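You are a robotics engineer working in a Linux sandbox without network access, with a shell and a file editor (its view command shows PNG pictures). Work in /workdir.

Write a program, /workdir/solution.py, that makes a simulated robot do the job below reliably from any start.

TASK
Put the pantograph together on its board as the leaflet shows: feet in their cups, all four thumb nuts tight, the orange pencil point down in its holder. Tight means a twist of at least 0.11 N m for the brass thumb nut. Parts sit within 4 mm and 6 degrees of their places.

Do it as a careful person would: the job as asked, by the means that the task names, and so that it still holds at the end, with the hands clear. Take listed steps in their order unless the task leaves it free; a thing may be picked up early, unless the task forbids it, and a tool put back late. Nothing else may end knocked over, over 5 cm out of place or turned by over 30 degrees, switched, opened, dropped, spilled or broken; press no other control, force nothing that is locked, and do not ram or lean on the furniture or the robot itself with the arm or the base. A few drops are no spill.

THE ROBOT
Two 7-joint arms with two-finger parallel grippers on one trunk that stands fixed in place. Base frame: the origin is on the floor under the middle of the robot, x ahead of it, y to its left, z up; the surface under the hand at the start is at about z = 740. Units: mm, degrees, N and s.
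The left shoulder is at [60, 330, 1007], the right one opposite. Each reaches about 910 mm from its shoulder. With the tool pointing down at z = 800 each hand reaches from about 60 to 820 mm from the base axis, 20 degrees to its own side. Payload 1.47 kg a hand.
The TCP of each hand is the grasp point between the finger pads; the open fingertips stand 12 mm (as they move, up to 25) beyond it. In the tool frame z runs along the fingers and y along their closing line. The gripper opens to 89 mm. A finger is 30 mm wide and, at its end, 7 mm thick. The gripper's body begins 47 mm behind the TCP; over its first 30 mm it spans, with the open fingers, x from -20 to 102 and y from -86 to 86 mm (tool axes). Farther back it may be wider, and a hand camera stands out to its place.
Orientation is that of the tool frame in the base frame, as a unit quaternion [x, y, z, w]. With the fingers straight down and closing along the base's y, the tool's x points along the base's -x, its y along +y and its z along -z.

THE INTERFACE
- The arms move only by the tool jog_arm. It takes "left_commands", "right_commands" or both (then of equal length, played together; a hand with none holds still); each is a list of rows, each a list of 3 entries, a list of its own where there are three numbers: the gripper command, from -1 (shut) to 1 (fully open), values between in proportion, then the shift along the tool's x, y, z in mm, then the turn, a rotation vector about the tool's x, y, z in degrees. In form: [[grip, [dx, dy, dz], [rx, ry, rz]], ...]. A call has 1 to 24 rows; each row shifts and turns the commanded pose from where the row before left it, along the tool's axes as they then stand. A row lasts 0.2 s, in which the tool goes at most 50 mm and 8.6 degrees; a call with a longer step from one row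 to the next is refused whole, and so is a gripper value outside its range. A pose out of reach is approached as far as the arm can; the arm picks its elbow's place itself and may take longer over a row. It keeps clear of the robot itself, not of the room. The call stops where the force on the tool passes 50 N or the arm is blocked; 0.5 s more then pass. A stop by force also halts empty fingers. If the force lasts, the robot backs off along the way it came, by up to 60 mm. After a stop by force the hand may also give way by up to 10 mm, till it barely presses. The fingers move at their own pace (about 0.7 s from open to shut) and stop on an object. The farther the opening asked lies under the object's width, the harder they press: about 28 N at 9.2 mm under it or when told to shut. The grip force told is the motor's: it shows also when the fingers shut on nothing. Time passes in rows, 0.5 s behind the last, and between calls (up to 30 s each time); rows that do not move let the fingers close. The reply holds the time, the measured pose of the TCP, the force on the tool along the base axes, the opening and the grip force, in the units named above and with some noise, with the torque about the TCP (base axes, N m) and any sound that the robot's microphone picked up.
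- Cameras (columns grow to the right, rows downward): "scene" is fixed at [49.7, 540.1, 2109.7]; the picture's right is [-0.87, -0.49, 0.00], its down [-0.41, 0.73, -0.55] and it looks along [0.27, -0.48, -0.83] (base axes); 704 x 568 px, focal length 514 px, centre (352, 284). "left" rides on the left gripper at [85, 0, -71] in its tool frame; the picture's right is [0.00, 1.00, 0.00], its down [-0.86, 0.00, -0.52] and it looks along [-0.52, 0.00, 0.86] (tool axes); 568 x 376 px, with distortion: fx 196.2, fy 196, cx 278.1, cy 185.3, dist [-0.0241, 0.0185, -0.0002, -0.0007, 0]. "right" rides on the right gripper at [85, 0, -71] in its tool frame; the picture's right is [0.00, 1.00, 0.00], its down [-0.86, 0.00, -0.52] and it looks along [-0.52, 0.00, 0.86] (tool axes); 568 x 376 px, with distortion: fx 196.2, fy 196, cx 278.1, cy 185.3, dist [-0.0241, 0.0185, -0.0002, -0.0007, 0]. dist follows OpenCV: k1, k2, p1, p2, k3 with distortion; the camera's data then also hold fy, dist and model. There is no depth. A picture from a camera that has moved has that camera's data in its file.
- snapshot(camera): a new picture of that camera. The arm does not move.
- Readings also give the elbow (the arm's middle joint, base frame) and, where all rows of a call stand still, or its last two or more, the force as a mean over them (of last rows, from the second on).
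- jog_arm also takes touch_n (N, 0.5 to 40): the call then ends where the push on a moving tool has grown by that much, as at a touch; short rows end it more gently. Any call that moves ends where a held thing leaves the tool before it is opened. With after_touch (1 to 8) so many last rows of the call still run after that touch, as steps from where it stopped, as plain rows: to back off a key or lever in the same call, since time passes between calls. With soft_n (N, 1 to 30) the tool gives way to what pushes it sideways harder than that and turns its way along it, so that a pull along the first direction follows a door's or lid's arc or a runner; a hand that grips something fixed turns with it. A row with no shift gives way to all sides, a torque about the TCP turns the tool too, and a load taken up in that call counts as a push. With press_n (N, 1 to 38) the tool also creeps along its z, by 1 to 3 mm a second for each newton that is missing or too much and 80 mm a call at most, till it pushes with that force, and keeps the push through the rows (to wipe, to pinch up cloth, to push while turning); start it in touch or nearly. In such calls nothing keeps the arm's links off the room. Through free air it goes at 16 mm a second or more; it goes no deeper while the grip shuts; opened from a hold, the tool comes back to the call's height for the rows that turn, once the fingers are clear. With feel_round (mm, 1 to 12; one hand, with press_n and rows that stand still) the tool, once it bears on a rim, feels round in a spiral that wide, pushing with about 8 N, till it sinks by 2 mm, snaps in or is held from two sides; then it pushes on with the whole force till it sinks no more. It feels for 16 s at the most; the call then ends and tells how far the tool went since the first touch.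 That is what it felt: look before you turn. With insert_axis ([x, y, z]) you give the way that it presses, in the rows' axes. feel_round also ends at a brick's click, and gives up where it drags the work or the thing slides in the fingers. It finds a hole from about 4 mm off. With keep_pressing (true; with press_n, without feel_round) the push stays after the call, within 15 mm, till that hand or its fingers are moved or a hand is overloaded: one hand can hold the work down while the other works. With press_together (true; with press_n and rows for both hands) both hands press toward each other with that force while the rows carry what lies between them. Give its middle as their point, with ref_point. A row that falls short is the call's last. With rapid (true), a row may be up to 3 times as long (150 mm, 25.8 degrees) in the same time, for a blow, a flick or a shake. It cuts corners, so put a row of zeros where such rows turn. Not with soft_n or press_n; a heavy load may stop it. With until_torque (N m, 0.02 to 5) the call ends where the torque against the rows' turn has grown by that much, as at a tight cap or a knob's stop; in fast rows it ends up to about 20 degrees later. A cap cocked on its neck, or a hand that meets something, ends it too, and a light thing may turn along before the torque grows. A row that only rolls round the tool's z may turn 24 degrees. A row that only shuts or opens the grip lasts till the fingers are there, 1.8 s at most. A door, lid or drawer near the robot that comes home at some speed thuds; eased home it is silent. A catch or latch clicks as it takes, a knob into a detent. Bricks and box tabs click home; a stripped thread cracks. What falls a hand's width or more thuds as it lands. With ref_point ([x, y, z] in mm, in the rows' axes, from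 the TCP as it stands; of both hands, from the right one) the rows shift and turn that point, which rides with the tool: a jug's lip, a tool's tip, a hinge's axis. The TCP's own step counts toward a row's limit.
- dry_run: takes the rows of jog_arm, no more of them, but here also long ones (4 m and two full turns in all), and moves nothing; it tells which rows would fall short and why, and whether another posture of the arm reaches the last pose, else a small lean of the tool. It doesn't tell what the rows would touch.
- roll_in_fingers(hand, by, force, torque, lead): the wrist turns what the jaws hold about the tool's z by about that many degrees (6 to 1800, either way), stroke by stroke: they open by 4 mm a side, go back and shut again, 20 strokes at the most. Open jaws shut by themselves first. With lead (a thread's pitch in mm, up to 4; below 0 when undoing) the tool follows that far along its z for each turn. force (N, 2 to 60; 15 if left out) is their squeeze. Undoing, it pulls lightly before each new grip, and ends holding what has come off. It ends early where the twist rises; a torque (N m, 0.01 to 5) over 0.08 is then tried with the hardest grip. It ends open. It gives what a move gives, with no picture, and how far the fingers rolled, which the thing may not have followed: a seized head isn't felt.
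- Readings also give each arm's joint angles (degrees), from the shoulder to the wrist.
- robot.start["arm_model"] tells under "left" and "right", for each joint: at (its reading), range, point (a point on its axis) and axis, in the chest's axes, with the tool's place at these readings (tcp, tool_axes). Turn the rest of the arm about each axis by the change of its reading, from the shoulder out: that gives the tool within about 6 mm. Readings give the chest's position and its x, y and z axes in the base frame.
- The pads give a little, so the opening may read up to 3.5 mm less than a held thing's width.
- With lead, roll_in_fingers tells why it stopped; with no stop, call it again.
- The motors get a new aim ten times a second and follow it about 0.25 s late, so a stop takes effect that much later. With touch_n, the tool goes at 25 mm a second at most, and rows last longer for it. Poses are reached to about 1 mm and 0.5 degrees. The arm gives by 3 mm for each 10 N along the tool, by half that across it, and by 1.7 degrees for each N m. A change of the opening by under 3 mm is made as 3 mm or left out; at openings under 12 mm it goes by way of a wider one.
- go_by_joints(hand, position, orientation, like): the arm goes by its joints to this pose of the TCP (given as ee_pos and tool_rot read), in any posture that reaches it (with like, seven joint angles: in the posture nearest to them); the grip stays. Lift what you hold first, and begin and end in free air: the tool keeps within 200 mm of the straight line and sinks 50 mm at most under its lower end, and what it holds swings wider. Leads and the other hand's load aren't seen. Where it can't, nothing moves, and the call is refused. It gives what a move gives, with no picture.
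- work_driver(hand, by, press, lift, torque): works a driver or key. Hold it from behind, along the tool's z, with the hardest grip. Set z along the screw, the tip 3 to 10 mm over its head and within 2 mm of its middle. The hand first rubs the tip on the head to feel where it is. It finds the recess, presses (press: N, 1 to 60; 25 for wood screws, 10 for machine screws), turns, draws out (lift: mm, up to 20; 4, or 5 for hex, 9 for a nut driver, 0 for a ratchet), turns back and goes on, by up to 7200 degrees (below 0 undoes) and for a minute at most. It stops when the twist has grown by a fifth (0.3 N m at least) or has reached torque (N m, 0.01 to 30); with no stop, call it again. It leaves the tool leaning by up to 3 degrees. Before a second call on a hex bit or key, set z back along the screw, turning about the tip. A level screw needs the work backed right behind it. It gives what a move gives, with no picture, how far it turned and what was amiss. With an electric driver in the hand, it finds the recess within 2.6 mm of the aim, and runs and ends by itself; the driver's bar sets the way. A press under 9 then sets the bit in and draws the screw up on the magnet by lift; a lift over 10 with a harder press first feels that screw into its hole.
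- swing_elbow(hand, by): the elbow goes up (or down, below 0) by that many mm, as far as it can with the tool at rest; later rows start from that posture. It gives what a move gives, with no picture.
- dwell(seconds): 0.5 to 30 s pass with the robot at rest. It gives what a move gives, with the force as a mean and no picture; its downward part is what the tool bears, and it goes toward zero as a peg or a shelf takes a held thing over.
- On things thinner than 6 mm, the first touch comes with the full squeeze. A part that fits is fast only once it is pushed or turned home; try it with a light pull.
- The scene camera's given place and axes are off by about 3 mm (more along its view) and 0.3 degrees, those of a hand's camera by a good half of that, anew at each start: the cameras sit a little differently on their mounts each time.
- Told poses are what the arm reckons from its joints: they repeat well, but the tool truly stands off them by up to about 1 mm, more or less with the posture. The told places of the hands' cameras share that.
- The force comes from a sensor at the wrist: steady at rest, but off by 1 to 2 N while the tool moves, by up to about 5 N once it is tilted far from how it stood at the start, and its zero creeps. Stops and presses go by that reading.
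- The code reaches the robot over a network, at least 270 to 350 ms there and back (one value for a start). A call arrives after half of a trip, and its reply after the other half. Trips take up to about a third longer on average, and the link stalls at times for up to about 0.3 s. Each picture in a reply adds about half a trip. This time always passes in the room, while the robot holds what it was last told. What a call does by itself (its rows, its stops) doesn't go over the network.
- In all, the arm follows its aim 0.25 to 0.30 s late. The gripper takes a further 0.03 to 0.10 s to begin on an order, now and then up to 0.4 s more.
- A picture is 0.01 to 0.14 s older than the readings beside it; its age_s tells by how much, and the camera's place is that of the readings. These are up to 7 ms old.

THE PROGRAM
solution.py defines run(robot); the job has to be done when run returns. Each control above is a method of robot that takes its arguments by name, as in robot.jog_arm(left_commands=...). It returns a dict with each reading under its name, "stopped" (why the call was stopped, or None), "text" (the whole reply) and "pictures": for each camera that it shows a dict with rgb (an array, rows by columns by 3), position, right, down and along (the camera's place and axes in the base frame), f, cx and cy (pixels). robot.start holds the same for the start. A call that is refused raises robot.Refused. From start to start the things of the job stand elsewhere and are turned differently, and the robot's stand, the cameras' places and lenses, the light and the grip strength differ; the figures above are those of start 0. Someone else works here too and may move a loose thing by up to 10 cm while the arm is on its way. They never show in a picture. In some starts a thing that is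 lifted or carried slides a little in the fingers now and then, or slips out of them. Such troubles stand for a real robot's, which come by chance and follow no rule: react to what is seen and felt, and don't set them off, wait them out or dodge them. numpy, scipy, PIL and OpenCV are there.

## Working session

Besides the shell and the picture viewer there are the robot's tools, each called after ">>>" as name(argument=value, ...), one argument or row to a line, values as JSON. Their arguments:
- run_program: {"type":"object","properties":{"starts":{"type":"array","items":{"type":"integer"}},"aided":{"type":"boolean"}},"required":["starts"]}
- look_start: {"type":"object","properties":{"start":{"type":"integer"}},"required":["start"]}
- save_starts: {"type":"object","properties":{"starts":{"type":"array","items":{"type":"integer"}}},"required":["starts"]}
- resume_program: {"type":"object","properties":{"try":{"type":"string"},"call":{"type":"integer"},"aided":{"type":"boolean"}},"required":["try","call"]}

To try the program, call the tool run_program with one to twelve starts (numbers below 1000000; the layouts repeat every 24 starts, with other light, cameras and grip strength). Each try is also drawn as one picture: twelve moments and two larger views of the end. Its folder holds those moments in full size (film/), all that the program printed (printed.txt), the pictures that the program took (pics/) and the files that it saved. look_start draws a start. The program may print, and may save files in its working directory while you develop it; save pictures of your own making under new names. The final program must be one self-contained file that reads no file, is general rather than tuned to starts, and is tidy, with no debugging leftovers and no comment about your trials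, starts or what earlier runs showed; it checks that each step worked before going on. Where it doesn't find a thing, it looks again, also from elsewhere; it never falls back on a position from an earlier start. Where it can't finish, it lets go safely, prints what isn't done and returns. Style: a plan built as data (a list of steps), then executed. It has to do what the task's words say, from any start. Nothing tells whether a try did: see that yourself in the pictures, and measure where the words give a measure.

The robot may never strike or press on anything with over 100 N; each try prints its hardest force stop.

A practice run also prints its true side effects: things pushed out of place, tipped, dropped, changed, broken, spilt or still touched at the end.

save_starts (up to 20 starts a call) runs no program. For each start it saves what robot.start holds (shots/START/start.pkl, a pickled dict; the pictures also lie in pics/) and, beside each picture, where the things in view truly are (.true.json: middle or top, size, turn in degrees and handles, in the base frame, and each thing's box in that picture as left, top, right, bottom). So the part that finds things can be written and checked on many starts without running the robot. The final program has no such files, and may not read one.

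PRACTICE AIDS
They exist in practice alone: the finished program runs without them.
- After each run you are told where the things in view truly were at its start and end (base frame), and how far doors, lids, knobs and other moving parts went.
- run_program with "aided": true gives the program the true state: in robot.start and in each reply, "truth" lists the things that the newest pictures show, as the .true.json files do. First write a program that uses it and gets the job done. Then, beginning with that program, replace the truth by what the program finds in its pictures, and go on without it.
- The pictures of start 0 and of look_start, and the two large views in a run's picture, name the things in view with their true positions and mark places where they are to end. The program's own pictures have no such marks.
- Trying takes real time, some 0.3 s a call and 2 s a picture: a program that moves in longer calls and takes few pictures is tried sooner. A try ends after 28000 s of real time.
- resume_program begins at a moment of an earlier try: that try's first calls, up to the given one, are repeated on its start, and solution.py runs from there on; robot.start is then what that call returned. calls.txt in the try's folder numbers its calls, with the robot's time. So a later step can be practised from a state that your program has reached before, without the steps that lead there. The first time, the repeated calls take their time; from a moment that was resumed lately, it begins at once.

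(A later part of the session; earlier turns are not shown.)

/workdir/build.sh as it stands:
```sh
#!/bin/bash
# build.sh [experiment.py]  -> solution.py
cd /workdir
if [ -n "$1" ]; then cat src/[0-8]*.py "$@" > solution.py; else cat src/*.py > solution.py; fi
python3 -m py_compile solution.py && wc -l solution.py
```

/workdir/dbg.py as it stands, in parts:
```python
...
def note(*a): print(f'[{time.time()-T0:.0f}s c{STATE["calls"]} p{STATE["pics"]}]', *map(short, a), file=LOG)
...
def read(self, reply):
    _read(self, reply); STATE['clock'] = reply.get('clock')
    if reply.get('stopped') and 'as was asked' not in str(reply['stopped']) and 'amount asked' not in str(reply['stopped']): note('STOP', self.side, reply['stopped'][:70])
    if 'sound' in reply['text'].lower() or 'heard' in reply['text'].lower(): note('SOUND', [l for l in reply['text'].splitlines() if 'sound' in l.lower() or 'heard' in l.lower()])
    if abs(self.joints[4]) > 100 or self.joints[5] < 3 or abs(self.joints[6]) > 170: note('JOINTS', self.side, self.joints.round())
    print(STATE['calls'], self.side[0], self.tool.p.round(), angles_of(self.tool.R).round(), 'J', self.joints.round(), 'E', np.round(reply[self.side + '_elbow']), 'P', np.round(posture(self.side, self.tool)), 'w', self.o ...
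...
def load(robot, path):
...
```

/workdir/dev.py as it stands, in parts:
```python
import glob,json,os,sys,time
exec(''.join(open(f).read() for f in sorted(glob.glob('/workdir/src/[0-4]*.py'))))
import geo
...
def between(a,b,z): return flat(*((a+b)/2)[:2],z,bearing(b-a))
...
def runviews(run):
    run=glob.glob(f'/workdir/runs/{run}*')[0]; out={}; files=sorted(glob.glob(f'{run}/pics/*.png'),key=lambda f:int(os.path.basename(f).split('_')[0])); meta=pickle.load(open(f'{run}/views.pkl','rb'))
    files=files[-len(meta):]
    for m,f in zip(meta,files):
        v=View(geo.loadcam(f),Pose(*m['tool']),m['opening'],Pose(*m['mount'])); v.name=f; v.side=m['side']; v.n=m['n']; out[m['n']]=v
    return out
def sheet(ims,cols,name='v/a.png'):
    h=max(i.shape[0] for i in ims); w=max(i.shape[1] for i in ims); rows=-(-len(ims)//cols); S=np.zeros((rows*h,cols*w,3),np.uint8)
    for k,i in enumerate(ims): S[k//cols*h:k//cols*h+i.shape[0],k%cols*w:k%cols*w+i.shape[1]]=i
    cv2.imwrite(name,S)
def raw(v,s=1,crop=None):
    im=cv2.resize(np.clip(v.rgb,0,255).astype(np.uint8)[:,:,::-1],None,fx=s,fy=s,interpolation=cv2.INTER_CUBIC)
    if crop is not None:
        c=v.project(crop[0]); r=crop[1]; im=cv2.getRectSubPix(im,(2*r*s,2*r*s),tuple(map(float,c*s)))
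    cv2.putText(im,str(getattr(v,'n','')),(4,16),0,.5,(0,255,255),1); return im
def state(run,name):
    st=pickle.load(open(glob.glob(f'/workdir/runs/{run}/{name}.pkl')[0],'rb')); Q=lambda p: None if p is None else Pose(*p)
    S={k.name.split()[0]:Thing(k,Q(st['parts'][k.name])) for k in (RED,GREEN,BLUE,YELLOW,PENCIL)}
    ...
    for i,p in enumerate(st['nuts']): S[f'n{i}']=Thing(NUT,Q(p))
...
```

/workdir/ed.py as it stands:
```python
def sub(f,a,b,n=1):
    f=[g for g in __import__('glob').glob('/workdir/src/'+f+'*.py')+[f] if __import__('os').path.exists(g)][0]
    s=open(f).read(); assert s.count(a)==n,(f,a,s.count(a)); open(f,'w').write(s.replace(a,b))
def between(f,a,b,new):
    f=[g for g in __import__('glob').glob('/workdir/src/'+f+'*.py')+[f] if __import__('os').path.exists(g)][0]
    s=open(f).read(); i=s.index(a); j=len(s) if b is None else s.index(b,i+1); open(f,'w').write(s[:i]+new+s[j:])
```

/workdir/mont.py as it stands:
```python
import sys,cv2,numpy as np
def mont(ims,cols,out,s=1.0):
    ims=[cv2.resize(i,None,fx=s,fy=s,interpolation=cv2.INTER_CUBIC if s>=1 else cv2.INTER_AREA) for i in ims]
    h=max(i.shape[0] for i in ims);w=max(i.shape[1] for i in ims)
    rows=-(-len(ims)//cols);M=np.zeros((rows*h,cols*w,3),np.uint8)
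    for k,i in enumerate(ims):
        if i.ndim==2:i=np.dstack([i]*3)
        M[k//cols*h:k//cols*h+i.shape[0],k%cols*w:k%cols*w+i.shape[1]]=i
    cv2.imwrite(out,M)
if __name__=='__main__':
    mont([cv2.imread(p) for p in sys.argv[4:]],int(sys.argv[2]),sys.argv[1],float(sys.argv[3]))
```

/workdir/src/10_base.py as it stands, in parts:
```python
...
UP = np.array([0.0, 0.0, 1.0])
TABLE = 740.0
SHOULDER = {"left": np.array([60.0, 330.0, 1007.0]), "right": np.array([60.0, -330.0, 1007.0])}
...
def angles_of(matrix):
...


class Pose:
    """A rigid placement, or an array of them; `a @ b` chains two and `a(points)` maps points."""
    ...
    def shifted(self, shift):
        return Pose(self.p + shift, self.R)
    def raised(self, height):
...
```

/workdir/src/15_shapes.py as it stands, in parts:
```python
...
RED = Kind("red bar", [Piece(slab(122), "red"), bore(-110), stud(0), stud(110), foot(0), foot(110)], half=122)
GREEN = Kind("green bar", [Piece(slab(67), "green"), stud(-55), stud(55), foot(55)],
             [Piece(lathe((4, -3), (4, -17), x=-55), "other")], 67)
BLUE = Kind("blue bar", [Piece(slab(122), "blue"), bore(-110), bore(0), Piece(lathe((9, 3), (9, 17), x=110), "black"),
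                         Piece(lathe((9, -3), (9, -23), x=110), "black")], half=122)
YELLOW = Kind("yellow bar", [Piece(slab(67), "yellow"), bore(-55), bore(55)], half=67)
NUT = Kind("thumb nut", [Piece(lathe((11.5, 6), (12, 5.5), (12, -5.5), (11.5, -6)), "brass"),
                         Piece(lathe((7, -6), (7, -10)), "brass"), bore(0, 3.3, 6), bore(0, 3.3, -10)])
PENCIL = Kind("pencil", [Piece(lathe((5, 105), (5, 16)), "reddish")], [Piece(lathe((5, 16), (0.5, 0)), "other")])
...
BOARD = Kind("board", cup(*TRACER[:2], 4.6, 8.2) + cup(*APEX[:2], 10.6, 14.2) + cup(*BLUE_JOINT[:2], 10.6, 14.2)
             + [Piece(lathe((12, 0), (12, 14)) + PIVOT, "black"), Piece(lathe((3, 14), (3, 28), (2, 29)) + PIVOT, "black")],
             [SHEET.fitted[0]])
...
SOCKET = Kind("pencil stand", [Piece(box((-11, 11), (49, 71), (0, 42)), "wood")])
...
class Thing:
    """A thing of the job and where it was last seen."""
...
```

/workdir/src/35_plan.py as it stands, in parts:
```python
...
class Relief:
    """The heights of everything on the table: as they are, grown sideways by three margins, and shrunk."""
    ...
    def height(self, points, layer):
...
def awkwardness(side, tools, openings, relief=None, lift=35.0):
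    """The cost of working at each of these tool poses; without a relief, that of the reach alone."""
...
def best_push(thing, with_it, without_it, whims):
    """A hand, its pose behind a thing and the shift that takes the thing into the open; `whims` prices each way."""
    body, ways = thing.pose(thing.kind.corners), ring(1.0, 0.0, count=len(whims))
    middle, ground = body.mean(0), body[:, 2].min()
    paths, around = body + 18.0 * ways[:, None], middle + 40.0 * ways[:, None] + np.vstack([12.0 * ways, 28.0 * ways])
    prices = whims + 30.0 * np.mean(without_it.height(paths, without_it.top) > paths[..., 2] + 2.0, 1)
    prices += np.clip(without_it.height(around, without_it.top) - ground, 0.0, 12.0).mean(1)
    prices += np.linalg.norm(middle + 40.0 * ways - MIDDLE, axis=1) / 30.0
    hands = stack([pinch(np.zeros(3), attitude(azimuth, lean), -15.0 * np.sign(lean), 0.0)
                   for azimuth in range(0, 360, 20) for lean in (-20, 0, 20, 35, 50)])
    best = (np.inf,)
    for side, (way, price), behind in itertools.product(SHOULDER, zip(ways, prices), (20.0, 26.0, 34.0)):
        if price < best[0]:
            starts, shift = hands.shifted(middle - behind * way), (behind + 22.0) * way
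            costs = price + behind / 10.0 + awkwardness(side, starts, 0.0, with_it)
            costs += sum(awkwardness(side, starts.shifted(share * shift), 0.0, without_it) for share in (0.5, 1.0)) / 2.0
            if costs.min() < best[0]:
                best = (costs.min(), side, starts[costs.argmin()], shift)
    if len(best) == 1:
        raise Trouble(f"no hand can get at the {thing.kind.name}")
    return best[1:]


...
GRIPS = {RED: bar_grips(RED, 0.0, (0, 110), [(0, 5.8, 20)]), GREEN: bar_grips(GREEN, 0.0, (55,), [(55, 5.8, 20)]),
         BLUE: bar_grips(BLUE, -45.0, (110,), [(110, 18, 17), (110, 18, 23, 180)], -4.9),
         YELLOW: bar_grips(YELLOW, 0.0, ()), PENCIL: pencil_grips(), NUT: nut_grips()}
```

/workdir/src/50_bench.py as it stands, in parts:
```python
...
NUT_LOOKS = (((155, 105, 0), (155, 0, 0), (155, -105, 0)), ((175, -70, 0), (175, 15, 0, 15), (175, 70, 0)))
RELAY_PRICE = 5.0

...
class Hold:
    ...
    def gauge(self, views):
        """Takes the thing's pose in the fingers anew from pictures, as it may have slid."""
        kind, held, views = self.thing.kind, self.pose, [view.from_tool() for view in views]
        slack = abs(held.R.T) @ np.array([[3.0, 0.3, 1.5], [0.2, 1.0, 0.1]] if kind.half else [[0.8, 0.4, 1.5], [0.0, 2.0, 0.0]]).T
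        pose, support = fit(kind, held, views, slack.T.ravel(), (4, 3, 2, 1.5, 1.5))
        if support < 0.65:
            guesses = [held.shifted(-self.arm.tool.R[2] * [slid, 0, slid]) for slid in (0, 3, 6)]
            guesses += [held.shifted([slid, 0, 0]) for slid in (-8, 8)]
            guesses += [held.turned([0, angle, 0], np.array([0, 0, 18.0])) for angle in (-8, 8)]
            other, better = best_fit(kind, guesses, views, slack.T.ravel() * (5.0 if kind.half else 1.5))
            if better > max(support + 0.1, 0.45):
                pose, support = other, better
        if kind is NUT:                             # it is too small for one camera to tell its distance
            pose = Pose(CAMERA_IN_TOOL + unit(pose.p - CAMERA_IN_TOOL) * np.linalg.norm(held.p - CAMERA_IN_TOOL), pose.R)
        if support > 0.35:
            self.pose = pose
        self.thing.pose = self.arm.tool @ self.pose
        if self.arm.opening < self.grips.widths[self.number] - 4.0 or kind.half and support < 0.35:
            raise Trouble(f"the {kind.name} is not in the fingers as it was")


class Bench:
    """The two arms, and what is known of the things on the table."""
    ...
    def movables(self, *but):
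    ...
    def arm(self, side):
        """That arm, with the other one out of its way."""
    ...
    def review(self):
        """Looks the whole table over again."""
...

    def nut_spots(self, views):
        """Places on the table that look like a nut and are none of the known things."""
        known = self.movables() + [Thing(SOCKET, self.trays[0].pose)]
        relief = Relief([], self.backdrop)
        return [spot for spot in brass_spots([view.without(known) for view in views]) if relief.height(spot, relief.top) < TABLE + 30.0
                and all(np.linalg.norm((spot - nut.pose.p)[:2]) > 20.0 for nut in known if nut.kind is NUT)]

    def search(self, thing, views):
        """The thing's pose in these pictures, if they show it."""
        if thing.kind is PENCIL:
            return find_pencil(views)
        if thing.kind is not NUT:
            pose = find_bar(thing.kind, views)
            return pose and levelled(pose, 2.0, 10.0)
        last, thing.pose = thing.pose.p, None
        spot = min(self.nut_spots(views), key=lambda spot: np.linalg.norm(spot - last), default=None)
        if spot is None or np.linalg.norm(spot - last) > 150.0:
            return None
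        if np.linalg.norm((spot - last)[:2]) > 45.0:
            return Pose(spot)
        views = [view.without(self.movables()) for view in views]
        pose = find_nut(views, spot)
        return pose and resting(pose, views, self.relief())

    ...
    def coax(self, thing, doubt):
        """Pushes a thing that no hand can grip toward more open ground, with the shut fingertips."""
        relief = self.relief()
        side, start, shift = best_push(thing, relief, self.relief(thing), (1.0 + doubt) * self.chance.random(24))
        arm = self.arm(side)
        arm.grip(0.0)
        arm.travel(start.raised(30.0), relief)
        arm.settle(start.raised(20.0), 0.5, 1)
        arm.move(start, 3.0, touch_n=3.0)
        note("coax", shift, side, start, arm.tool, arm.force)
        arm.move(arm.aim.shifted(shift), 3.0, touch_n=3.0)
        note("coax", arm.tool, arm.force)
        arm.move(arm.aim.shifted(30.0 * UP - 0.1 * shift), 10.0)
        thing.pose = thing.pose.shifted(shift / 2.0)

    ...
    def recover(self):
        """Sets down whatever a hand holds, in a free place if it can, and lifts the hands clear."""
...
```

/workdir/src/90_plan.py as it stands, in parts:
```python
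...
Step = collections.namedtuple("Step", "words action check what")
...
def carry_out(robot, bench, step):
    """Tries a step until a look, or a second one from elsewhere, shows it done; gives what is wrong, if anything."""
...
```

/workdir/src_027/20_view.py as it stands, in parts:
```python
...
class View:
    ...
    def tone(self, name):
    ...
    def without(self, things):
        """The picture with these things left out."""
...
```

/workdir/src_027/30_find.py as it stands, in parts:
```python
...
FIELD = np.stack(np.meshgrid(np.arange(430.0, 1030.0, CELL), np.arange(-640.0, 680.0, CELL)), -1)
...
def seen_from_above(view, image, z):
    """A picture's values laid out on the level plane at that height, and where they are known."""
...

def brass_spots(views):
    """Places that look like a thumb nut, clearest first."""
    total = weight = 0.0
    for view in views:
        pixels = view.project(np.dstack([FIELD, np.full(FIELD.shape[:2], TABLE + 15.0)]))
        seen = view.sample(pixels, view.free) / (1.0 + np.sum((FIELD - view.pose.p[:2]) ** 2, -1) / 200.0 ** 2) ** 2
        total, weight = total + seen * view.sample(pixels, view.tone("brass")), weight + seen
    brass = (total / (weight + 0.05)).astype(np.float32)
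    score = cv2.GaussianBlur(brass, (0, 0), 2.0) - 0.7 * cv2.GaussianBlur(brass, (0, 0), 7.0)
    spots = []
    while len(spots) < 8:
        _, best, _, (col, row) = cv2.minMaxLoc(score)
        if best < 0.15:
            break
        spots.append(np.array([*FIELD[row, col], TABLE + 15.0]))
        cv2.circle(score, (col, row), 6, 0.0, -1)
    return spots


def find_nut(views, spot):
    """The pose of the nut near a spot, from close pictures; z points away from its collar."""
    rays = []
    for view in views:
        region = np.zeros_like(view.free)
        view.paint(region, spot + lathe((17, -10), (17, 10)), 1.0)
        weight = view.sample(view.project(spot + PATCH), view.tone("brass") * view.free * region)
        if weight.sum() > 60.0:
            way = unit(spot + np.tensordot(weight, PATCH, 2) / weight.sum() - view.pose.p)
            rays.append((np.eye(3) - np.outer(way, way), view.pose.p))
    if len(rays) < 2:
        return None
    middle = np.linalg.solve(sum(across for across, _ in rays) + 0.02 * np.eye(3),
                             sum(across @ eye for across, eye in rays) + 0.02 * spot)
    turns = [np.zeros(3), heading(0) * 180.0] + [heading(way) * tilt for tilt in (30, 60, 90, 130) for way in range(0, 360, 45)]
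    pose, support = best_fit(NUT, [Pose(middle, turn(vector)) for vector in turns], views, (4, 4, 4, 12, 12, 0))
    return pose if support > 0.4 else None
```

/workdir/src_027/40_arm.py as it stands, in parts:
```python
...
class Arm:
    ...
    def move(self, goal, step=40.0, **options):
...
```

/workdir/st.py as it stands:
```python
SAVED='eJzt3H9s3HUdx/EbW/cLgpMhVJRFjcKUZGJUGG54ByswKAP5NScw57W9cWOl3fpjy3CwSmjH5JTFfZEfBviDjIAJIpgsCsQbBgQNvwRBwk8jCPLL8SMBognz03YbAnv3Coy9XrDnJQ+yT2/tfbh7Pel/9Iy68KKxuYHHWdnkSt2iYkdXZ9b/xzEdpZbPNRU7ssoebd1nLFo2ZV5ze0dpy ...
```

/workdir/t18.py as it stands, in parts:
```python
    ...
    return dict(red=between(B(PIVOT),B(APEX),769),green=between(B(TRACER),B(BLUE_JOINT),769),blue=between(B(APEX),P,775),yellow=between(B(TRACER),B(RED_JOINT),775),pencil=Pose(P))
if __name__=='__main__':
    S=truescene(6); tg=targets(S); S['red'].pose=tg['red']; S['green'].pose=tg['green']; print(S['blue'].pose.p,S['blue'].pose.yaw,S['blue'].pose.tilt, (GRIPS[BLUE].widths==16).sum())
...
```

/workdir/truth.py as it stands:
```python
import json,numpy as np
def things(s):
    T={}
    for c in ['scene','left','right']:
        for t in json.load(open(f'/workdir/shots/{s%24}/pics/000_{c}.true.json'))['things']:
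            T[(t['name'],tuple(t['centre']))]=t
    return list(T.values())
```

View /workdir/runs/029_start16/film.png

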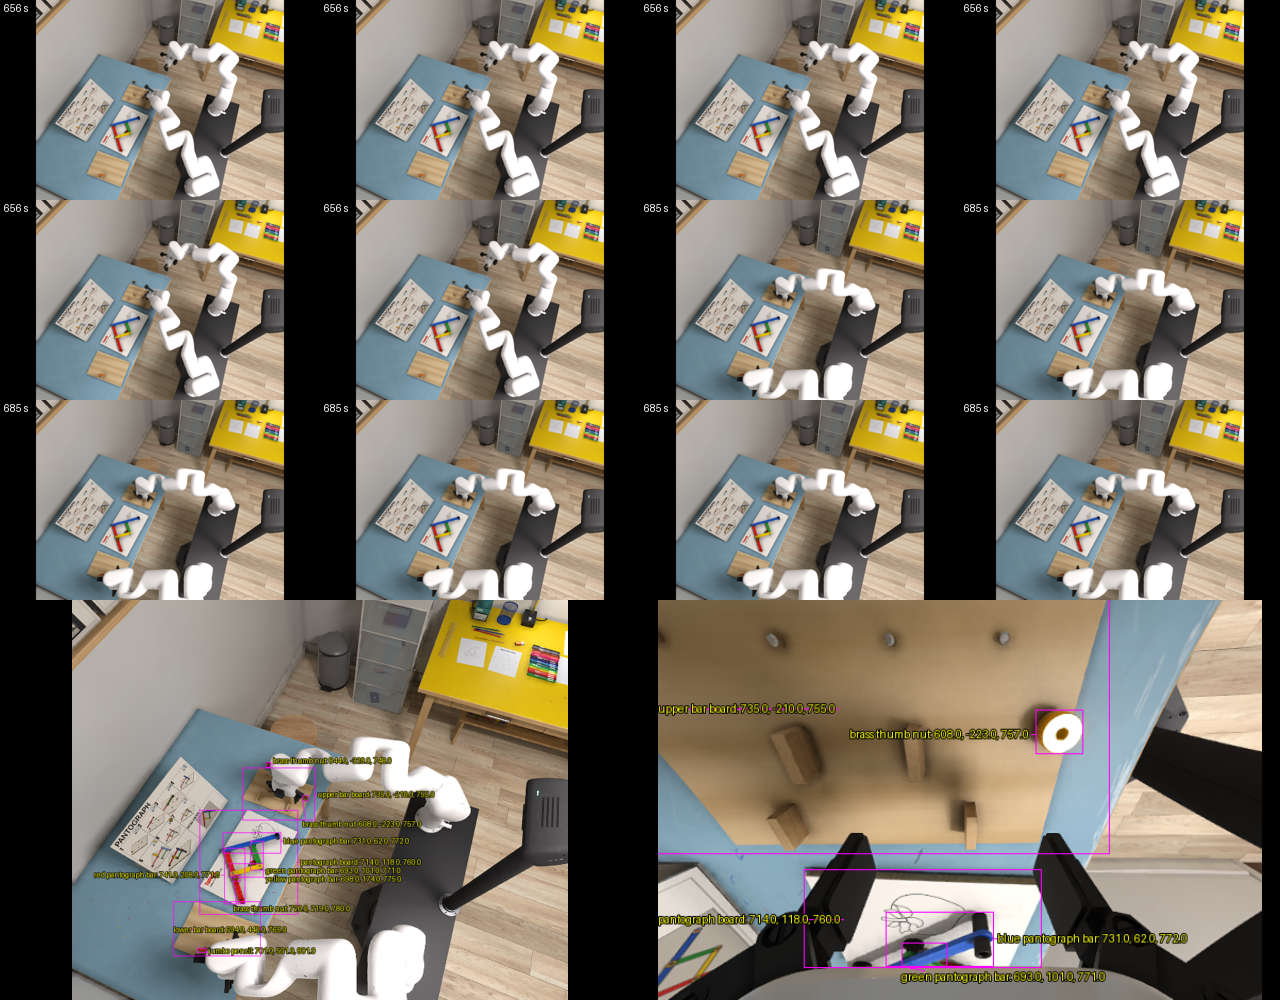

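```bash
cd /workdir && cat > x10.py <<'E'

@guarded
def run(robot):
    bench = load(robot, SAVED)
    bench.parked = {'left'}
    bench.review()
    step = Step('nut', start_nut, nut_on_stud, (RED, 0.0))
    note('STEP', carry_out(robot, bench, step))
    bench.recover()
E
./build.sh src/90_plan.py dbg.py st.py x10.py
```

```text
1954 solution.py
```

>>> resume_program(
  try="028_start16",
  call=385,
)

```text
start 16: the program ran to its end; ended at 1248 s after 318 calls; force stops 0; side effects: none; picture: runs/030_start16/film.png
truly, at the start (base frame, mm): pantograph board middle [714.0, 118.0, 760.0], turned -94.0 degrees; red pantograph bar middle [694.0, 440.0, 768.0], turned 3.0 degrees; green pantograph bar middle [697.0, 380.0, 768.0], turned 3.0 degrees; blue pantograph bar middle [704.0, -137.0, 770.0], turned 12.0 degrees; yellow pantograph bar middle [735.0, -210.0, 773.0], turned 0.0 degrees; jumbo pencil middle [701.0, 501.0, 801.0], turned -87.0 degrees; brass thumb nut middle [706.0, -328.0, 748.0], turned -87.0 degrees; brass thumb nut middle [608.0, -223.0, 757.0], turned 71.0 degrees; brass thumb nut middle [661.0, -234.0, 757.0], turned 174.0 degrees; brass thumb nut middle [844.0, -329.0, 748.0], turned -83.0 degrees; upper bar board middle [735.0, -210.0, 755.0], turned -90.0 degrees
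truly, at the end (base frame, mm): pantograph board middle [714.0, 118.0, 760.0], turned -94.0 degrees; red pantograph bar middle [741.0, 208.0, 771.0], turned -46.0 degrees; green pantograph bar middle [693.0, 101.0, 771.0], turned -46.0 degrees; blue pantograph bar middle [731.0, 62.0, 772.0], turned -142.0 degrees; yellow pantograph bar middle [698.0, 174.0, 775.0], turned 38.0 degrees; jumbo pencil middle [701.0, 501.0, 801.0], turned -87.0 degrees; brass thumb nut middle [706.0, -328.0, 748.0], turned -87.0 degrees; brass thumb nut middle [741.0, 208.0, 792.0], turned 71.0 degrees; brass thumb nut middle [710.0, 213.0, 764.0], turned -51.0 degrees; brass thumb nut middle [844.0, -329.0, 748.0], turned -83.0 degrees; lower bar board middle [694.0, 440.0, 765.0], turned -87.0 degrees; pantograph leaflet middle [1043.0, 113.0, 873.0], turned -94.0 degrees; upper bar board middle [735.0, -210.0, 755.0], turned -90.0 degrees
```

>>> resume_program(
  try="029_start16",
  call=385,
)

```text
start 16: the program ran to its end; ended at 1164 s after 271 calls; force stops 0; side effects: none; picture: runs/031_start16/film.png
truly, at the start (base frame, mm): pantograph board middle [714.0, 118.0, 760.0], turned -94.0 degrees; red pantograph bar middle [694.0, 440.0, 768.0], turned 3.0 degrees; green pantograph bar middle [697.0, 380.0, 768.0], turned 3.0 degrees; blue pantograph bar middle [704.0, -137.0, 770.0], turned 12.0 degrees; yellow pantograph bar middle [735.0, -210.0, 773.0], turned 0.0 degrees; jumbo pencil middle [701.0, 501.0, 801.0], turned -87.0 degrees; brass thumb nut middle [706.0, -328.0, 748.0], turned -87.0 degrees; brass thumb nut middle [608.0, -223.0, 757.0], turned 71.0 degrees; brass thumb nut middle [661.0, -234.0, 757.0], turned 174.0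 degrees; brass thumb nut middle [844.0, -329.0, 748.0], turned -83.0 degrees; upper bar board middle [735.0, -210.0, 755.0], turned -90.0 degrees
truly, at the end (base frame, mm): pantograph board middle [714.0, 118.0, 760.0], turned -94.0 degrees; red pantograph bar middle [741.0, 209.0, 771.0], turned -46.0 degrees; green pantograph bar middle [693.0, 101.0, 771.0], turned -46.0 degrees; blue pantograph bar middle [731.0, 62.0, 772.0], turned -142.0 degrees; yellow pantograph bar middle [698.0, 174.0, 775.0], turned 38.0 degrees; jumbo pencil middle [701.0, 501.0, 801.0], turned -87.0 degrees; brass thumb nut middle [706.0, -328.0, 748.0], turned -87.0 degrees; brass thumb nut middle [608.0, -223.0, 757.0], turned 71.0 degrees; brass thumb nut middle [720.0, 220.0, 780.0], turned -103.0 degrees; brass thumb nut middle [741.0, 209.0, 792.0], turned 60.0 degrees; lower bar board middle [694.0, 440.0, 765.0], turned -87.0 degrees; pantograph leaflet middle [1043.0, 113.0, 873.0], turned -94.0 degrees; upper bar board middle [735.0, -210.0, 755.0], turned -90.0 degrees
```

```bash
cd /workdir && for r in 030 031; do echo == $r; grep -v "  fit" runs/${r}_start16/log.txt | cut -c1-200 | head -40; done
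```

```text
== 030
[77s c31 p10] find_pencil [..] -> <[702.3 499.3 748.3] y0.0 t0.8>
[77s c31 p10] nut_spots [..] -> ([ 607. -223.  755.] [ 703. -328.  755.] [ 841. -331.  755.] [715. 197. 755.])
[77s c31 p10] review -> None
[103s c44 p13] nut_spots (. . .) -> ([715. 200. 755.] [691. 224. 755.])
[104s c44 p13] find_nut (. . .) [715. 200. 755.] -> <[720.7 211.2 770.8] y-0.2 t154.9>
[104s c44 p13] locate thumb nut -> (. . .)
[104s c44 p13] relay -> (inf None None None)
[105s c44 p13] RETRY nut no hand can get at the thumb nut
[105s c44 p13] recover -> None
[129s c54 p16] inspect [0.27 0.13 0.  ] -0.02
[130s c54 p16] nut_on_stud red bar 0.00 0.29 [ 0.35  1.39 10.39]
[144s c63 p19] inspect [0.06 0.08 0.  ] 0.03
[144s c63 p19] nut_on_stud red bar 0.00 0.41 [ 0.69  0.45 11.58]
[161s c72 p22] nut_spots (. . .) -> ([712. 200. 755.])
[161s c72 p22] find_nut (. . .) [712. 200. 755.] -> <[716.8 217.5 777.9] y-10.2 t160.4>
[161s c72 p22] locate thumb nut -> (. . .)
[162s c72 p22] relay -> (inf None None None)
[180s c77 p22] coax [-46.36 -12.42   0.  ] left <[746.9 228.1 809.2] y40.0 t160.0> <[747.2 228.5 809.2] y40.1 t160.0> [-0.5  0.7 -0.6]
[187s c78 p22] coax <[700.4 216.  809.9] y40.1 t160.0> [-0.6  0.5 -0.9]
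[209s c91 p25] nut_spots (. . .) -> ([712. 212. 755.] [715. 194. 755.] [709. 230. 755.])
[209s c91 p25] find_nut (. . .) [712. 212. 755.] -> <[708.4 211.1 763.6] y-52.6 t88.6>
[209s c91 p25] locate thumb nut -> (. . .)
[210s c91 p25] relay -> (inf None None None)
[211s c91 p25] RETRY nut no hand can get at the thumb nut
[211s c91 p25] recover -> None
[257s c119 p33] find_pencil [..] -> <[702.5 499.4 748.2] y0.0 t0.8>
[257s c119 p33] nut_spots [..] -> ([ 610. -223.  755.] [ 703. -328.  755.] [ 841. -331.  755.])
[257s c119 p33] review -> None
[283s c132 p36] inspect [0.28 0.17 0.  ] 0.06
[283s c132 p36] nut_on_stud red bar 0.00 0.31 [ 0.17  1.67 10.21]
[298s c141 p39] inspect [0.11 0.08 0.  ] 0.04
[299s c141 p39] nut_on_stud red bar 0.00 0.41 [ 0.48  0.3  11.54]
[313s c150 p42] nut_spots (. . .) -> ([712. 215. 755.] [709. 197. 755.])
[313s c150 p42] find_nut (. . .) [712. 215. 755.] -> <[708.4 211.  763.5] y-52.4 t88.0>
[313s c150 p42] locate thumb nut -> (. . .)
[314s c150 p42] relay -> (inf None None None)
[314s c150 p42] RETRY nut no hand can get at the thumb nut
[314s c150 p42] recover -> None
[337s c160 p45] inspect [0.05 0.18 0.  ] 0.08
[337s c160 p45] nut_on_stud red bar 0.00 0.33 [-0.14  1.05 11.21]
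== 031
[84s c31 p10] find_pencil [..] -> <[702.3 499.1 748.3] y0.0 t0.9>
[84s c31 p10] nut_spots [..] -> ([ 610. -223.  755.] [ 703. -328.  755.] [ 841. -331.  755.] [718. 197. 755.])
[84s c31 p10] review -> None
[111s c44 p13] nut_spots (. . .) -> ([715. 200. 755.])
[111s c44 p13] find_nut (. . .) [715. 200. 755.] -> <[720.9 210.3 771. ] y-1.6 t155.3>
[111s c44 p13] locate thumb nut -> (. . .)
[112s c44 p13] relay -> (inf None None None)
[113s c44 p13] RETRY nut no hand can get at the thumb nut
[113s c44 p13] recover -> None
[135s c54 p16] inspect [0.31 0.16 0.  ] -0.01
[135s c54 p16] nut_on_stud red bar 0.00 0.28 [0.31 1.85 9.95]
[151s c63 p19] inspect [0.02 0.11 0.  ] 0.02
[151s c63 p19] nut_on_stud red bar 0.00 0.42 [ 0.38 -1.09  5.54]
[168s c72 p22] nut_spots (. . .) -> ([715. 200. 755.])
[168s c72 p22] find_nut (. . .) [715. 200. 755.] -> None
[168s c72 p22] locate TROUBLE the thumb nut is not to be found
[168s c72 p22] RETRY nut the thumb nut is not to be found
[168s c72 p22] recover -> None
[214s c100 p30] find_pencil [..] -> <[702.4 499.4 748.2] y0.0 t0.8>
[214s c100 p30] nut_spots [..] -> ([ 610. -223.  755.] [ 703. -328.  755.] [ 841. -331.  755.] [718. 197. 755.])
[214s c100 p30] review -> None
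[238s c113 p33] inspect [0.14 0.11 0.  ] -0.02
[238s c113 p33] nut_on_stud red bar 0.00 0.29 [ 0.07  2.18 10.91]
[252s c122 p36] inspect [-0.11  0.04  0.  ] 0.05
[252s c122 p36] nut_on_stud red bar 0.00 0.37 [ 0.33 -0.47 10.39]
[267s c131 p39] nut_spots (. . .) -> ([715. 200. 755.])
[268s c131 p39] find_nut (. . .) [715. 200. 755.] -> <[720.6 217.4 781.6] y37.6 t86.4>
[288s c141 p42] nut_spots (. . .) -> ([715. 197. 755.])
[288s c141 p42] find_nut (. . .) [715. 197. 755.] -> None
[288s c141 p42] locate TROUBLE the thumb nut is not to be found
[288s c141 p42] RETRY nut the thumb nut is not to be found
[288s c141 p42] recover -> None
[312s c151 p45] inspect [0.24 0.13 0.  ] -0.01
[312s c151 p45] nut_on_stud red bar 0.00 0.30 [ 0.39  1.39 10.23]
[329s c160 p48] inspect [ 0.04 -0.12  0.  ] 0.07
[329s c160 p48] nut_on_stud red bar 0.00 0.39 [ 0.51 -0.29 11.11]
[359s c170 p51] nut_spots (. . .) -> ([ 844. -331.  755.])
[359s c170 p51] find_nut (. . .) [ 844. -331.  755.] -> <[ 843.8 -330.4  750.9] y0.1 t2.3>
[359s c170 p51] locate thumb nut -> (. . .)
[361s c170 p51] relay -> (4.65 right 1220 <[626.  40. 762.] y-40.0 t0.0>)
```

```bash
cd /workdir && grep -l "left the tool" runs/*/log.txt runs/*/printed.txt 2>/dev/null; for f in $(grep -l "left the tool" runs/02[0-7]*/log.txt); do echo == $f; grep -E "STOP.*left the tool|\] pick " $f | grep -B1 "STOP" | cut -c1-130; done
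```

```text
runs/018_start1/log.txt
runs/018_start19/log.txt
runs/026_start19/log.txt
runs/027_start12/log.txt
runs/027_start16/log.txt
runs/027_start19/log.txt
runs/028_start16/log.txt
== runs/026_start19/log.txt
[391s c155 p34] pick green bar left 922 <[678.4 253.1 783. ] y-23.1 t164.6> (. .) -> <[ 5.9 -0.4 24. ] y-180.0 t159.6>
[396s c156 p34] STOP left stopped in row 8 (left hand): the held thing left the tool; the commanded pose is now the measured one
== runs/027_start12/log.txt
[1743s c490 p87] pick thumb nut right 1220 <[ 802.3 -300.3  779.9] y60.0 t140.0> (. . .) -> None
[1964s c554 p95] STOP left stopped in row 3 (left hand): the held thing left the tool; the commanded pose is now the measured one
[3221s c784 p103] pick thumb nut right 1062 <[ 551.5 -339.4  776.8] y45.0 t170.0> (. . .) -> None
[4456s c1216 p190] STOP left stopped in row 1 (left hand): the held thing left the tool; the commanded pose is now the measured on
== runs/027_start16/log.txt
[189s c76 p21] pick red bar left 1212 <[656.8 437.1 784.4] y2.7 t170.0> (. . .) -> None
[203s c80 p22] STOP left stopped in row 4 (left hand): the held thing left the tool; the commanded pose is now the measured one
--
[1018s c371 p80] pick thumb nut left 1247 <[ 651.8 -232.4  779.2] y-15.0 t135.0> (. . .) -> None
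[1023s c372 p80] STOP left stopped in row 6 (left hand): the held thing left the tool; the commanded pose is now the measured one
== runs/027_start19/log.txt
[3284s c803 p115] pick thumb nut left 1058 <[566.8 -82.3 780.5] y-75.0 t170.0> (. . .) -> None
[4386s c999 p130] STOP right stopped in row 4 (right hand): the held thing left the tool; the commanded pose is now the measured o
--
[4492s c1048 p141] pick thumb nut right 1138 <[ 827.2 -431.4  769.8] y-15.0 t155.0> (. . .) -> None
[4500s c1049 p141] STOP right stopped in row 14 (right hand): the held thing left the tool; the commanded pose is now the measured
[4731s c1153 p169] pick thumb nut right 1936 <[ 684.5 -258.   777. ] y120.0 t170.0> (. . .) -> None
[4737s c1154 p169] STOP right stopped in row 5 (right hand): the held thing left the tool; the commanded pose is now the measured 
[4843s c1196 p180] pick thumb nut right 1323 <[ 619.3 -184.6  770.3] y-107.8 t153.5> (. . .) -> None
[4876s c1202 p180] STOP right stopped in row 7 (right hand): the held thing left the tool; the commanded pose is now the measured 
```

```bash
cd /workdir && cat > t21.py <<'E'
from dev import *
V=runviews('030_start16'); W=runviews('031_start16')
p=np.array([718,215,772.])
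sheet([raw(v,4,(p,50)) for v in [W[11],W[12],W[13],W[20],W[21],W[22],V[23],V[24],V[25]]],3)
E
python3 t21.py
```

```text
(no output)
```

View /workdir/v/a.png

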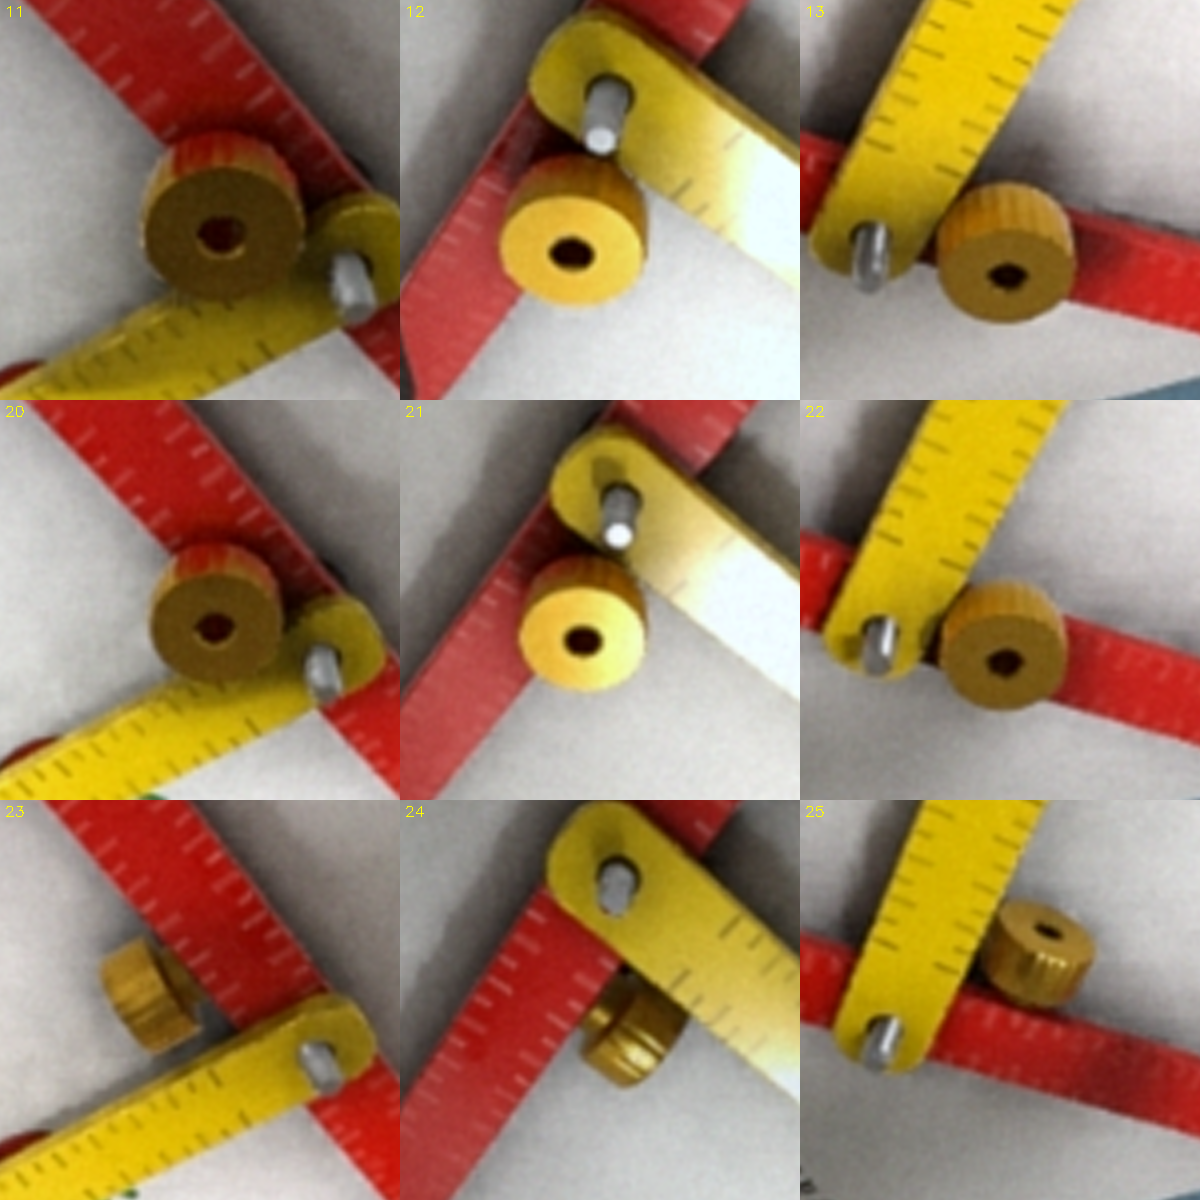

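```bash
cd /workdir && cat > e_tmp.py <<'E'
from ed import *
between('30','def brass_spots','def find_nut','''def brass_spots(views, z):
    """Places at that height that look like a thumb nut, each with how clearly."""
    total = weight = 0.0
    for view in views:
        brass, free = seen_from_above(view, view.tone("brass"), z)
        nearness = (1.0 + np.sum((FIELD - view.pose.p[:2]) ** 2, -1) / 200.0 ** 2) ** -2
        total, weight = total + nearness * brass, weight + nearness * free
    brass = (total / (weight + 0.05)).astype(np.float32)
    score = cv2.GaussianBlur(brass, (0, 0), 2.0) - 0.7 * cv2.GaussianBlur(brass, (0, 0), 7.0)
    for _ in range(8):
        _, best, _, (col, row) = cv2.minMaxLoc(score)
        if best > 0.15:
            yield best, np.array([*FIELD[row, col], z])
        cv2.circle(score, (col, row), 6, 0.0, -1)


''')
between('50','    def nut_spots','    def search','''    def for_nuts(self, views, z):
        """The pictures without the known things that may hide a nut at that height, or look like one."""
        known = [thing for thing in self.movables() if z < NUT_ON_BAR or thing.kind not in (RED, GREEN, BLUE)]
        return [view.without(known + [Thing(SOCKET, self.trays[0].pose)]) for view in views]

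    def nut_spots(self, views):
        """Places that look like a nut and are none of the known ones, clearest first."""
        relief, known, spots = Relief(self.seated, self.backdrop), [nut.pose.p for nut in self.nuts if nut.pose], []
        found = [item for z in (NUT_ON_GROUND, NUT_ON_BAR) for item in brass_spots(self.for_nuts(views, z), z)]
        for _, spot in sorted(found, key=lambda item: -item[0]):
            borne = spot[2] - 20.0 < relief.height(spot, relief.easy) < spot[2] + 45.0
            if borne and all(np.linalg.norm((spot - other)[:2]) > 20.0 for other in known + spots):
                spots.append(spot)
        return spots

''')
sub('50','''        spot = min(self.nut_spots(views), key=lambda spot: np.linalg.norm(spot - last), default=None)
        if spot is None or np.linalg.norm(spot - last) > 150.0:
            return None
''','''        spots = [spot for spot in self.nut_spots(views) if np.linalg.norm(spot - last) < 150.0]
        if not spots:
            return None
        spot = spots[np.argmin(np.linalg.norm(spots - last, axis=1) + 20.0 * np.arange(len(spots)))]
''')
sub('50','''        views = [view.without(self.movables()) for view in views]
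        pose = find_nut''','''        views = self.for_nuts(views, spot[2])
        pose = find_nut''')
sub('50','RELAY_PRICE = 5.0','NUT_ON_GROUND, NUT_ON_BAR = TABLE + 15.0, TABLE + 43.0\nRELAY_PRICE = 5.0')
between('35','    best = (np.inf,)\n    for side, (way, price), behind','    if len(best) == 1','''    stands = [(behind, 3.0, with_it, behind / 10.0) for behind in (20.0, 26.0, 34.0)]
    stands += [(5.0, body[:, 2].max() - middle[2], without_it, 12.0)]           # no room behind it: hook it from above
    best = (np.inf,)
    for side, (way, price), (behind, high, relief, extra) in itertools.product(SHOULDER, zip(ways, prices), stands):
        if price + extra < best[0]:
            starts, shift = hands.shifted(middle - behind * way + high * UP), (behind + 22.0) * way
            costs = price + extra + awkwardness(side, starts, 0.0, relief)
            costs += sum(awkwardness(side, starts.shifted(share * shift), 0.0, without_it) for share in (0.5, 1.0)) / 2.0
            if costs.min() < best[0]:
                best = (costs.min(), side, starts[costs.argmin()], shift)
''')
sub('50','''        arm.move(start, 3.0, touch_n=3.0)
''','''        if not arm.move(start.raised(-6.0), 2.0, touch_n=2.5):
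            arm.move(arm.aim.raised(-1.5))
''')
sub('50','arm.move(arm.aim.shifted(shift), 3.0, touch_n=3.0)','arm.move(arm.aim.shifted(shift), 3.0, touch_n=4.5)')
E
python3 e_tmp.py; cat > t22.py <<'E'
import glob
exec(open('dev.py').read().replace('[0-4]*.py','[0-8]*.py'))
def note(*a): pass
def mk(run,name):
    S,bd=state(run,name); b=Bench.__new__(Bench); b.backdrop=bd; b.board=S['board']; b.trays=[S['lt'],S['rt']]
    b.parts={t.kind:t for k,t in S.items() if t.kind in (RED,GREEN,BLUE,YELLOW,PENCIL)}; b.nuts=[t for t in S.values() if t.kind is NUT]
    b.seated=[b.board]+[b.parts[k] for k in (RED,GREEN,BLUE,YELLOW)]; b.things={BOARD:b.board,**b.parts}; return b
if __name__=='__main__':
  b=mk('027_start16','s4'); th=min(b.nuts,key=lambda n:np.linalg.norm(n.pose.p-[660,-235,760]))
  V=runviews('030_start16'); W=runviews('031_start16')
  for vs in ([W[n] for n in (11,12,13)],[W[n] for n in (20,21,22)],[W[n] for n in (37,38,39)],[V[n] for n in (23,24,25)]):
    th.pose=None; print(b.nut_spots(vs)); th.pose=Pose([715,197,755.]); th.pose=b.search(th,vs); print(th.pose.p,th.pose.tilt)
    rel=b.relief(th); print([np.isfinite(GRIPS[NUT].costs(s,th.pose,rel)[0]).sum() for s in SHOULDER])
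  side,start,shift=best_push(th,b.relief(),b.relief(th),np.random.rand(24)); print(side,start([0,0,25]),angles_of(start.R),shift)
  th.pose=None; b.nuts=[]; print(b.nut_spots([W[n] for n in range(3,11)]))
E
python3 t22.py
```

```text
[array([721., 218., 783.])]
[719.86 217.66 781.98] 0.0
[np.int64(237), np.int64(0)]
[array([721., 218., 783.])]
[719.9  217.55 781.98] 0.0
[np.int64(233), np.int64(0)]
[array([721., 218., 783.])]
[719.89 217.68 781.98] 0.0
[np.int64(237), np.int64(0)]
[array([712., 212., 755.])]
[708.44 211.11 763.6 ] 88.57654962924208
[np.int64(0), np.int64(0)]
left [717.55 201.91 784.41] [-80.  35.   0.] [-26.08  -6.99   0.  ]
[array([ 610., -223.,  755.]), array([721., 218., 783.]), array([ 703., -328.,  755.]), array([ 841., -331.,  755.]), array([718., 197., 755.]), array([958.,  32., 783.])]
```

```bash
cd /workdir && cat > e_tmp.py <<'E'
from ed import *
sub('50','''        relief, known, spots = Relief(self.seated, self.backdrop), [nut.pose.p for nut in self.nuts if nut.pose], []
''','''        bearing_up = Relief(self.seated, self.backdrop * (self.backdrop < TABLE + 20.0))        # the leaflet pictures nuts too
        known, spots = [nut.pose.p for nut in self.nuts if nut.pose], []
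''')
sub('50','''            borne = spot[2] - 20.0 < relief.height(spot, relief.easy) < spot[2] + 45.0
''','''            borne = support.height(spot, support.easy) > spot[2] - 20.0
''')
sub('50','bearing_up =','support =')
E
python3 e_tmp.py; python3 t22.py | tail -1; ./build.sh src/90_plan.py dbg.py st.py x10.py
```

```text
[array([ 610., -223.,  755.]), array([721., 218., 783.]), array([ 703., -328.,  755.]), array([ 841., -331.,  755.]), array([718., 197., 755.])]
1965 solution.py
```

>>> resume_program(
  try="030_start16",
  call=476,
)

```text
start 16: the program ran to its end; ended at 1292 s after 246 calls; force stops 0; side effects: none; picture: runs/032_start16/film.png
truly, at the start (base frame, mm): pantograph board middle [714.0, 118.0, 760.0], turned -94.0 degrees; red pantograph bar middle [694.0, 440.0, 768.0], turned 3.0 degrees; green pantograph bar middle [697.0, 380.0, 768.0], turned 3.0 degrees; blue pantograph bar middle [704.0, -137.0, 770.0], turned 12.0 degrees; yellow pantograph bar middle [735.0, -210.0, 773.0], turned 0.0 degrees; jumbo pencil middle [701.0, 501.0, 801.0], turned -87.0 degrees; brass thumb nut middle [706.0, -328.0, 748.0], turned -87.0 degrees; brass thumb nut middle [608.0, -223.0, 757.0], turned 71.0 degrees; brass thumb nut middle [661.0, -234.0, 757.0], turned 174.0 degrees; brass thumb nut middle [844.0, -329.0, 748.0], turned -83.0 degrees; upper bar board middle [735.0, -210.0, 755.0], turned -90.0 degrees
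truly, at the end (base frame, mm): pantograph board middle [714.0, 118.0, 760.0], turned -94.0 degrees; red pantograph bar middle [741.0, 208.0, 771.0], turned -46.0 degrees; green pantograph bar middle [693.0, 101.0, 771.0], turned -46.0 degrees; blue pantograph bar middle [730.0, 61.0, 772.0], turned -142.0 degrees; yellow pantograph bar middle [698.0, 174.0, 775.0], turned 38.0 degrees; jumbo pencil middle [701.0, 501.0, 801.0], turned -87.0 degrees; brass thumb nut middle [706.0, -328.0, 748.0], turned -87.0 degrees; brass thumb nut middle [608.0, -223.0, 757.0], turned 71.0 degrees; brass thumb nut middle [741.0, 208.0, 792.0], turned -9.0 degrees; brass thumb nut middle [844.0, -329.0, 748.0], turned -83.0 degrees; lower bar board middle [694.0, 440.0, 765.0], turned -87.0 degrees; pantograph leaflet middle [1043.0, 113.0, 873.0], turned -94.0 degrees; upper bar board middle [735.0, -210.0, 755.0], turned -90.0 degrees
```

>>> resume_program(
  try="029_start16",
  call=385,
)

```text
start 16: the program ran to its end; ended at 837 s after 95 calls; force stops 0; side effects: none; picture: runs/033_start16/film.png
truly, at the start (base frame, mm): pantograph board middle [714.0, 118.0, 760.0], turned -94.0 degrees; red pantograph bar middle [694.0, 440.0, 768.0], turned 3.0 degrees; green pantograph bar middle [697.0, 380.0, 768.0], turned 3.0 degrees; blue pantograph bar middle [704.0, -137.0, 770.0], turned 12.0 degrees; yellow pantograph bar middle [735.0, -210.0, 773.0], turned 0.0 degrees; jumbo pencil middle [701.0, 501.0, 801.0], turned -87.0 degrees; brass thumb nut middle [706.0, -328.0, 748.0], turned -87.0 degrees; brass thumb nut middle [608.0, -223.0, 757.0], turned 71.0 degrees; brass thumb nut middle [661.0, -234.0, 757.0], turned 174.0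 degrees; brass thumb nut middle [844.0, -329.0, 748.0], turned -83.0 degrees; upper bar board middle [735.0, -210.0, 755.0], turned -90.0 degrees
truly, at the end (base frame, mm): pantograph board middle [714.0, 118.0, 760.0], turned -94.0 degrees; red pantograph bar middle [741.0, 208.0, 771.0], turned -46.0 degrees; green pantograph bar middle [693.0, 101.0, 771.0], turned -46.0 degrees; blue pantograph bar middle [731.0, 62.0, 772.0], turned -142.0 degrees; yellow pantograph bar middle [698.0, 174.0, 775.0], turned 38.0 degrees; jumbo pencil middle [701.0, 501.0, 801.0], turned -87.0 degrees; brass thumb nut middle [706.0, -328.0, 748.0], turned -87.0 degrees; brass thumb nut middle [608.0, -223.0, 757.0], turned 71.0 degrees; brass thumb nut middle [741.0, 208.0, 792.0], turned -133.0 degrees; brass thumb nut middle [844.0, -329.0, 748.0], turned -83.0 degrees; lower bar board middle [694.0, 440.0, 765.0], turned -87.0 degrees; pantograph leaflet middle [1043.0, 113.0, 873.0], turned -94.0 degrees; upper bar board middle [735.0, -210.0, 755.0], turned -90.0 degrees
```

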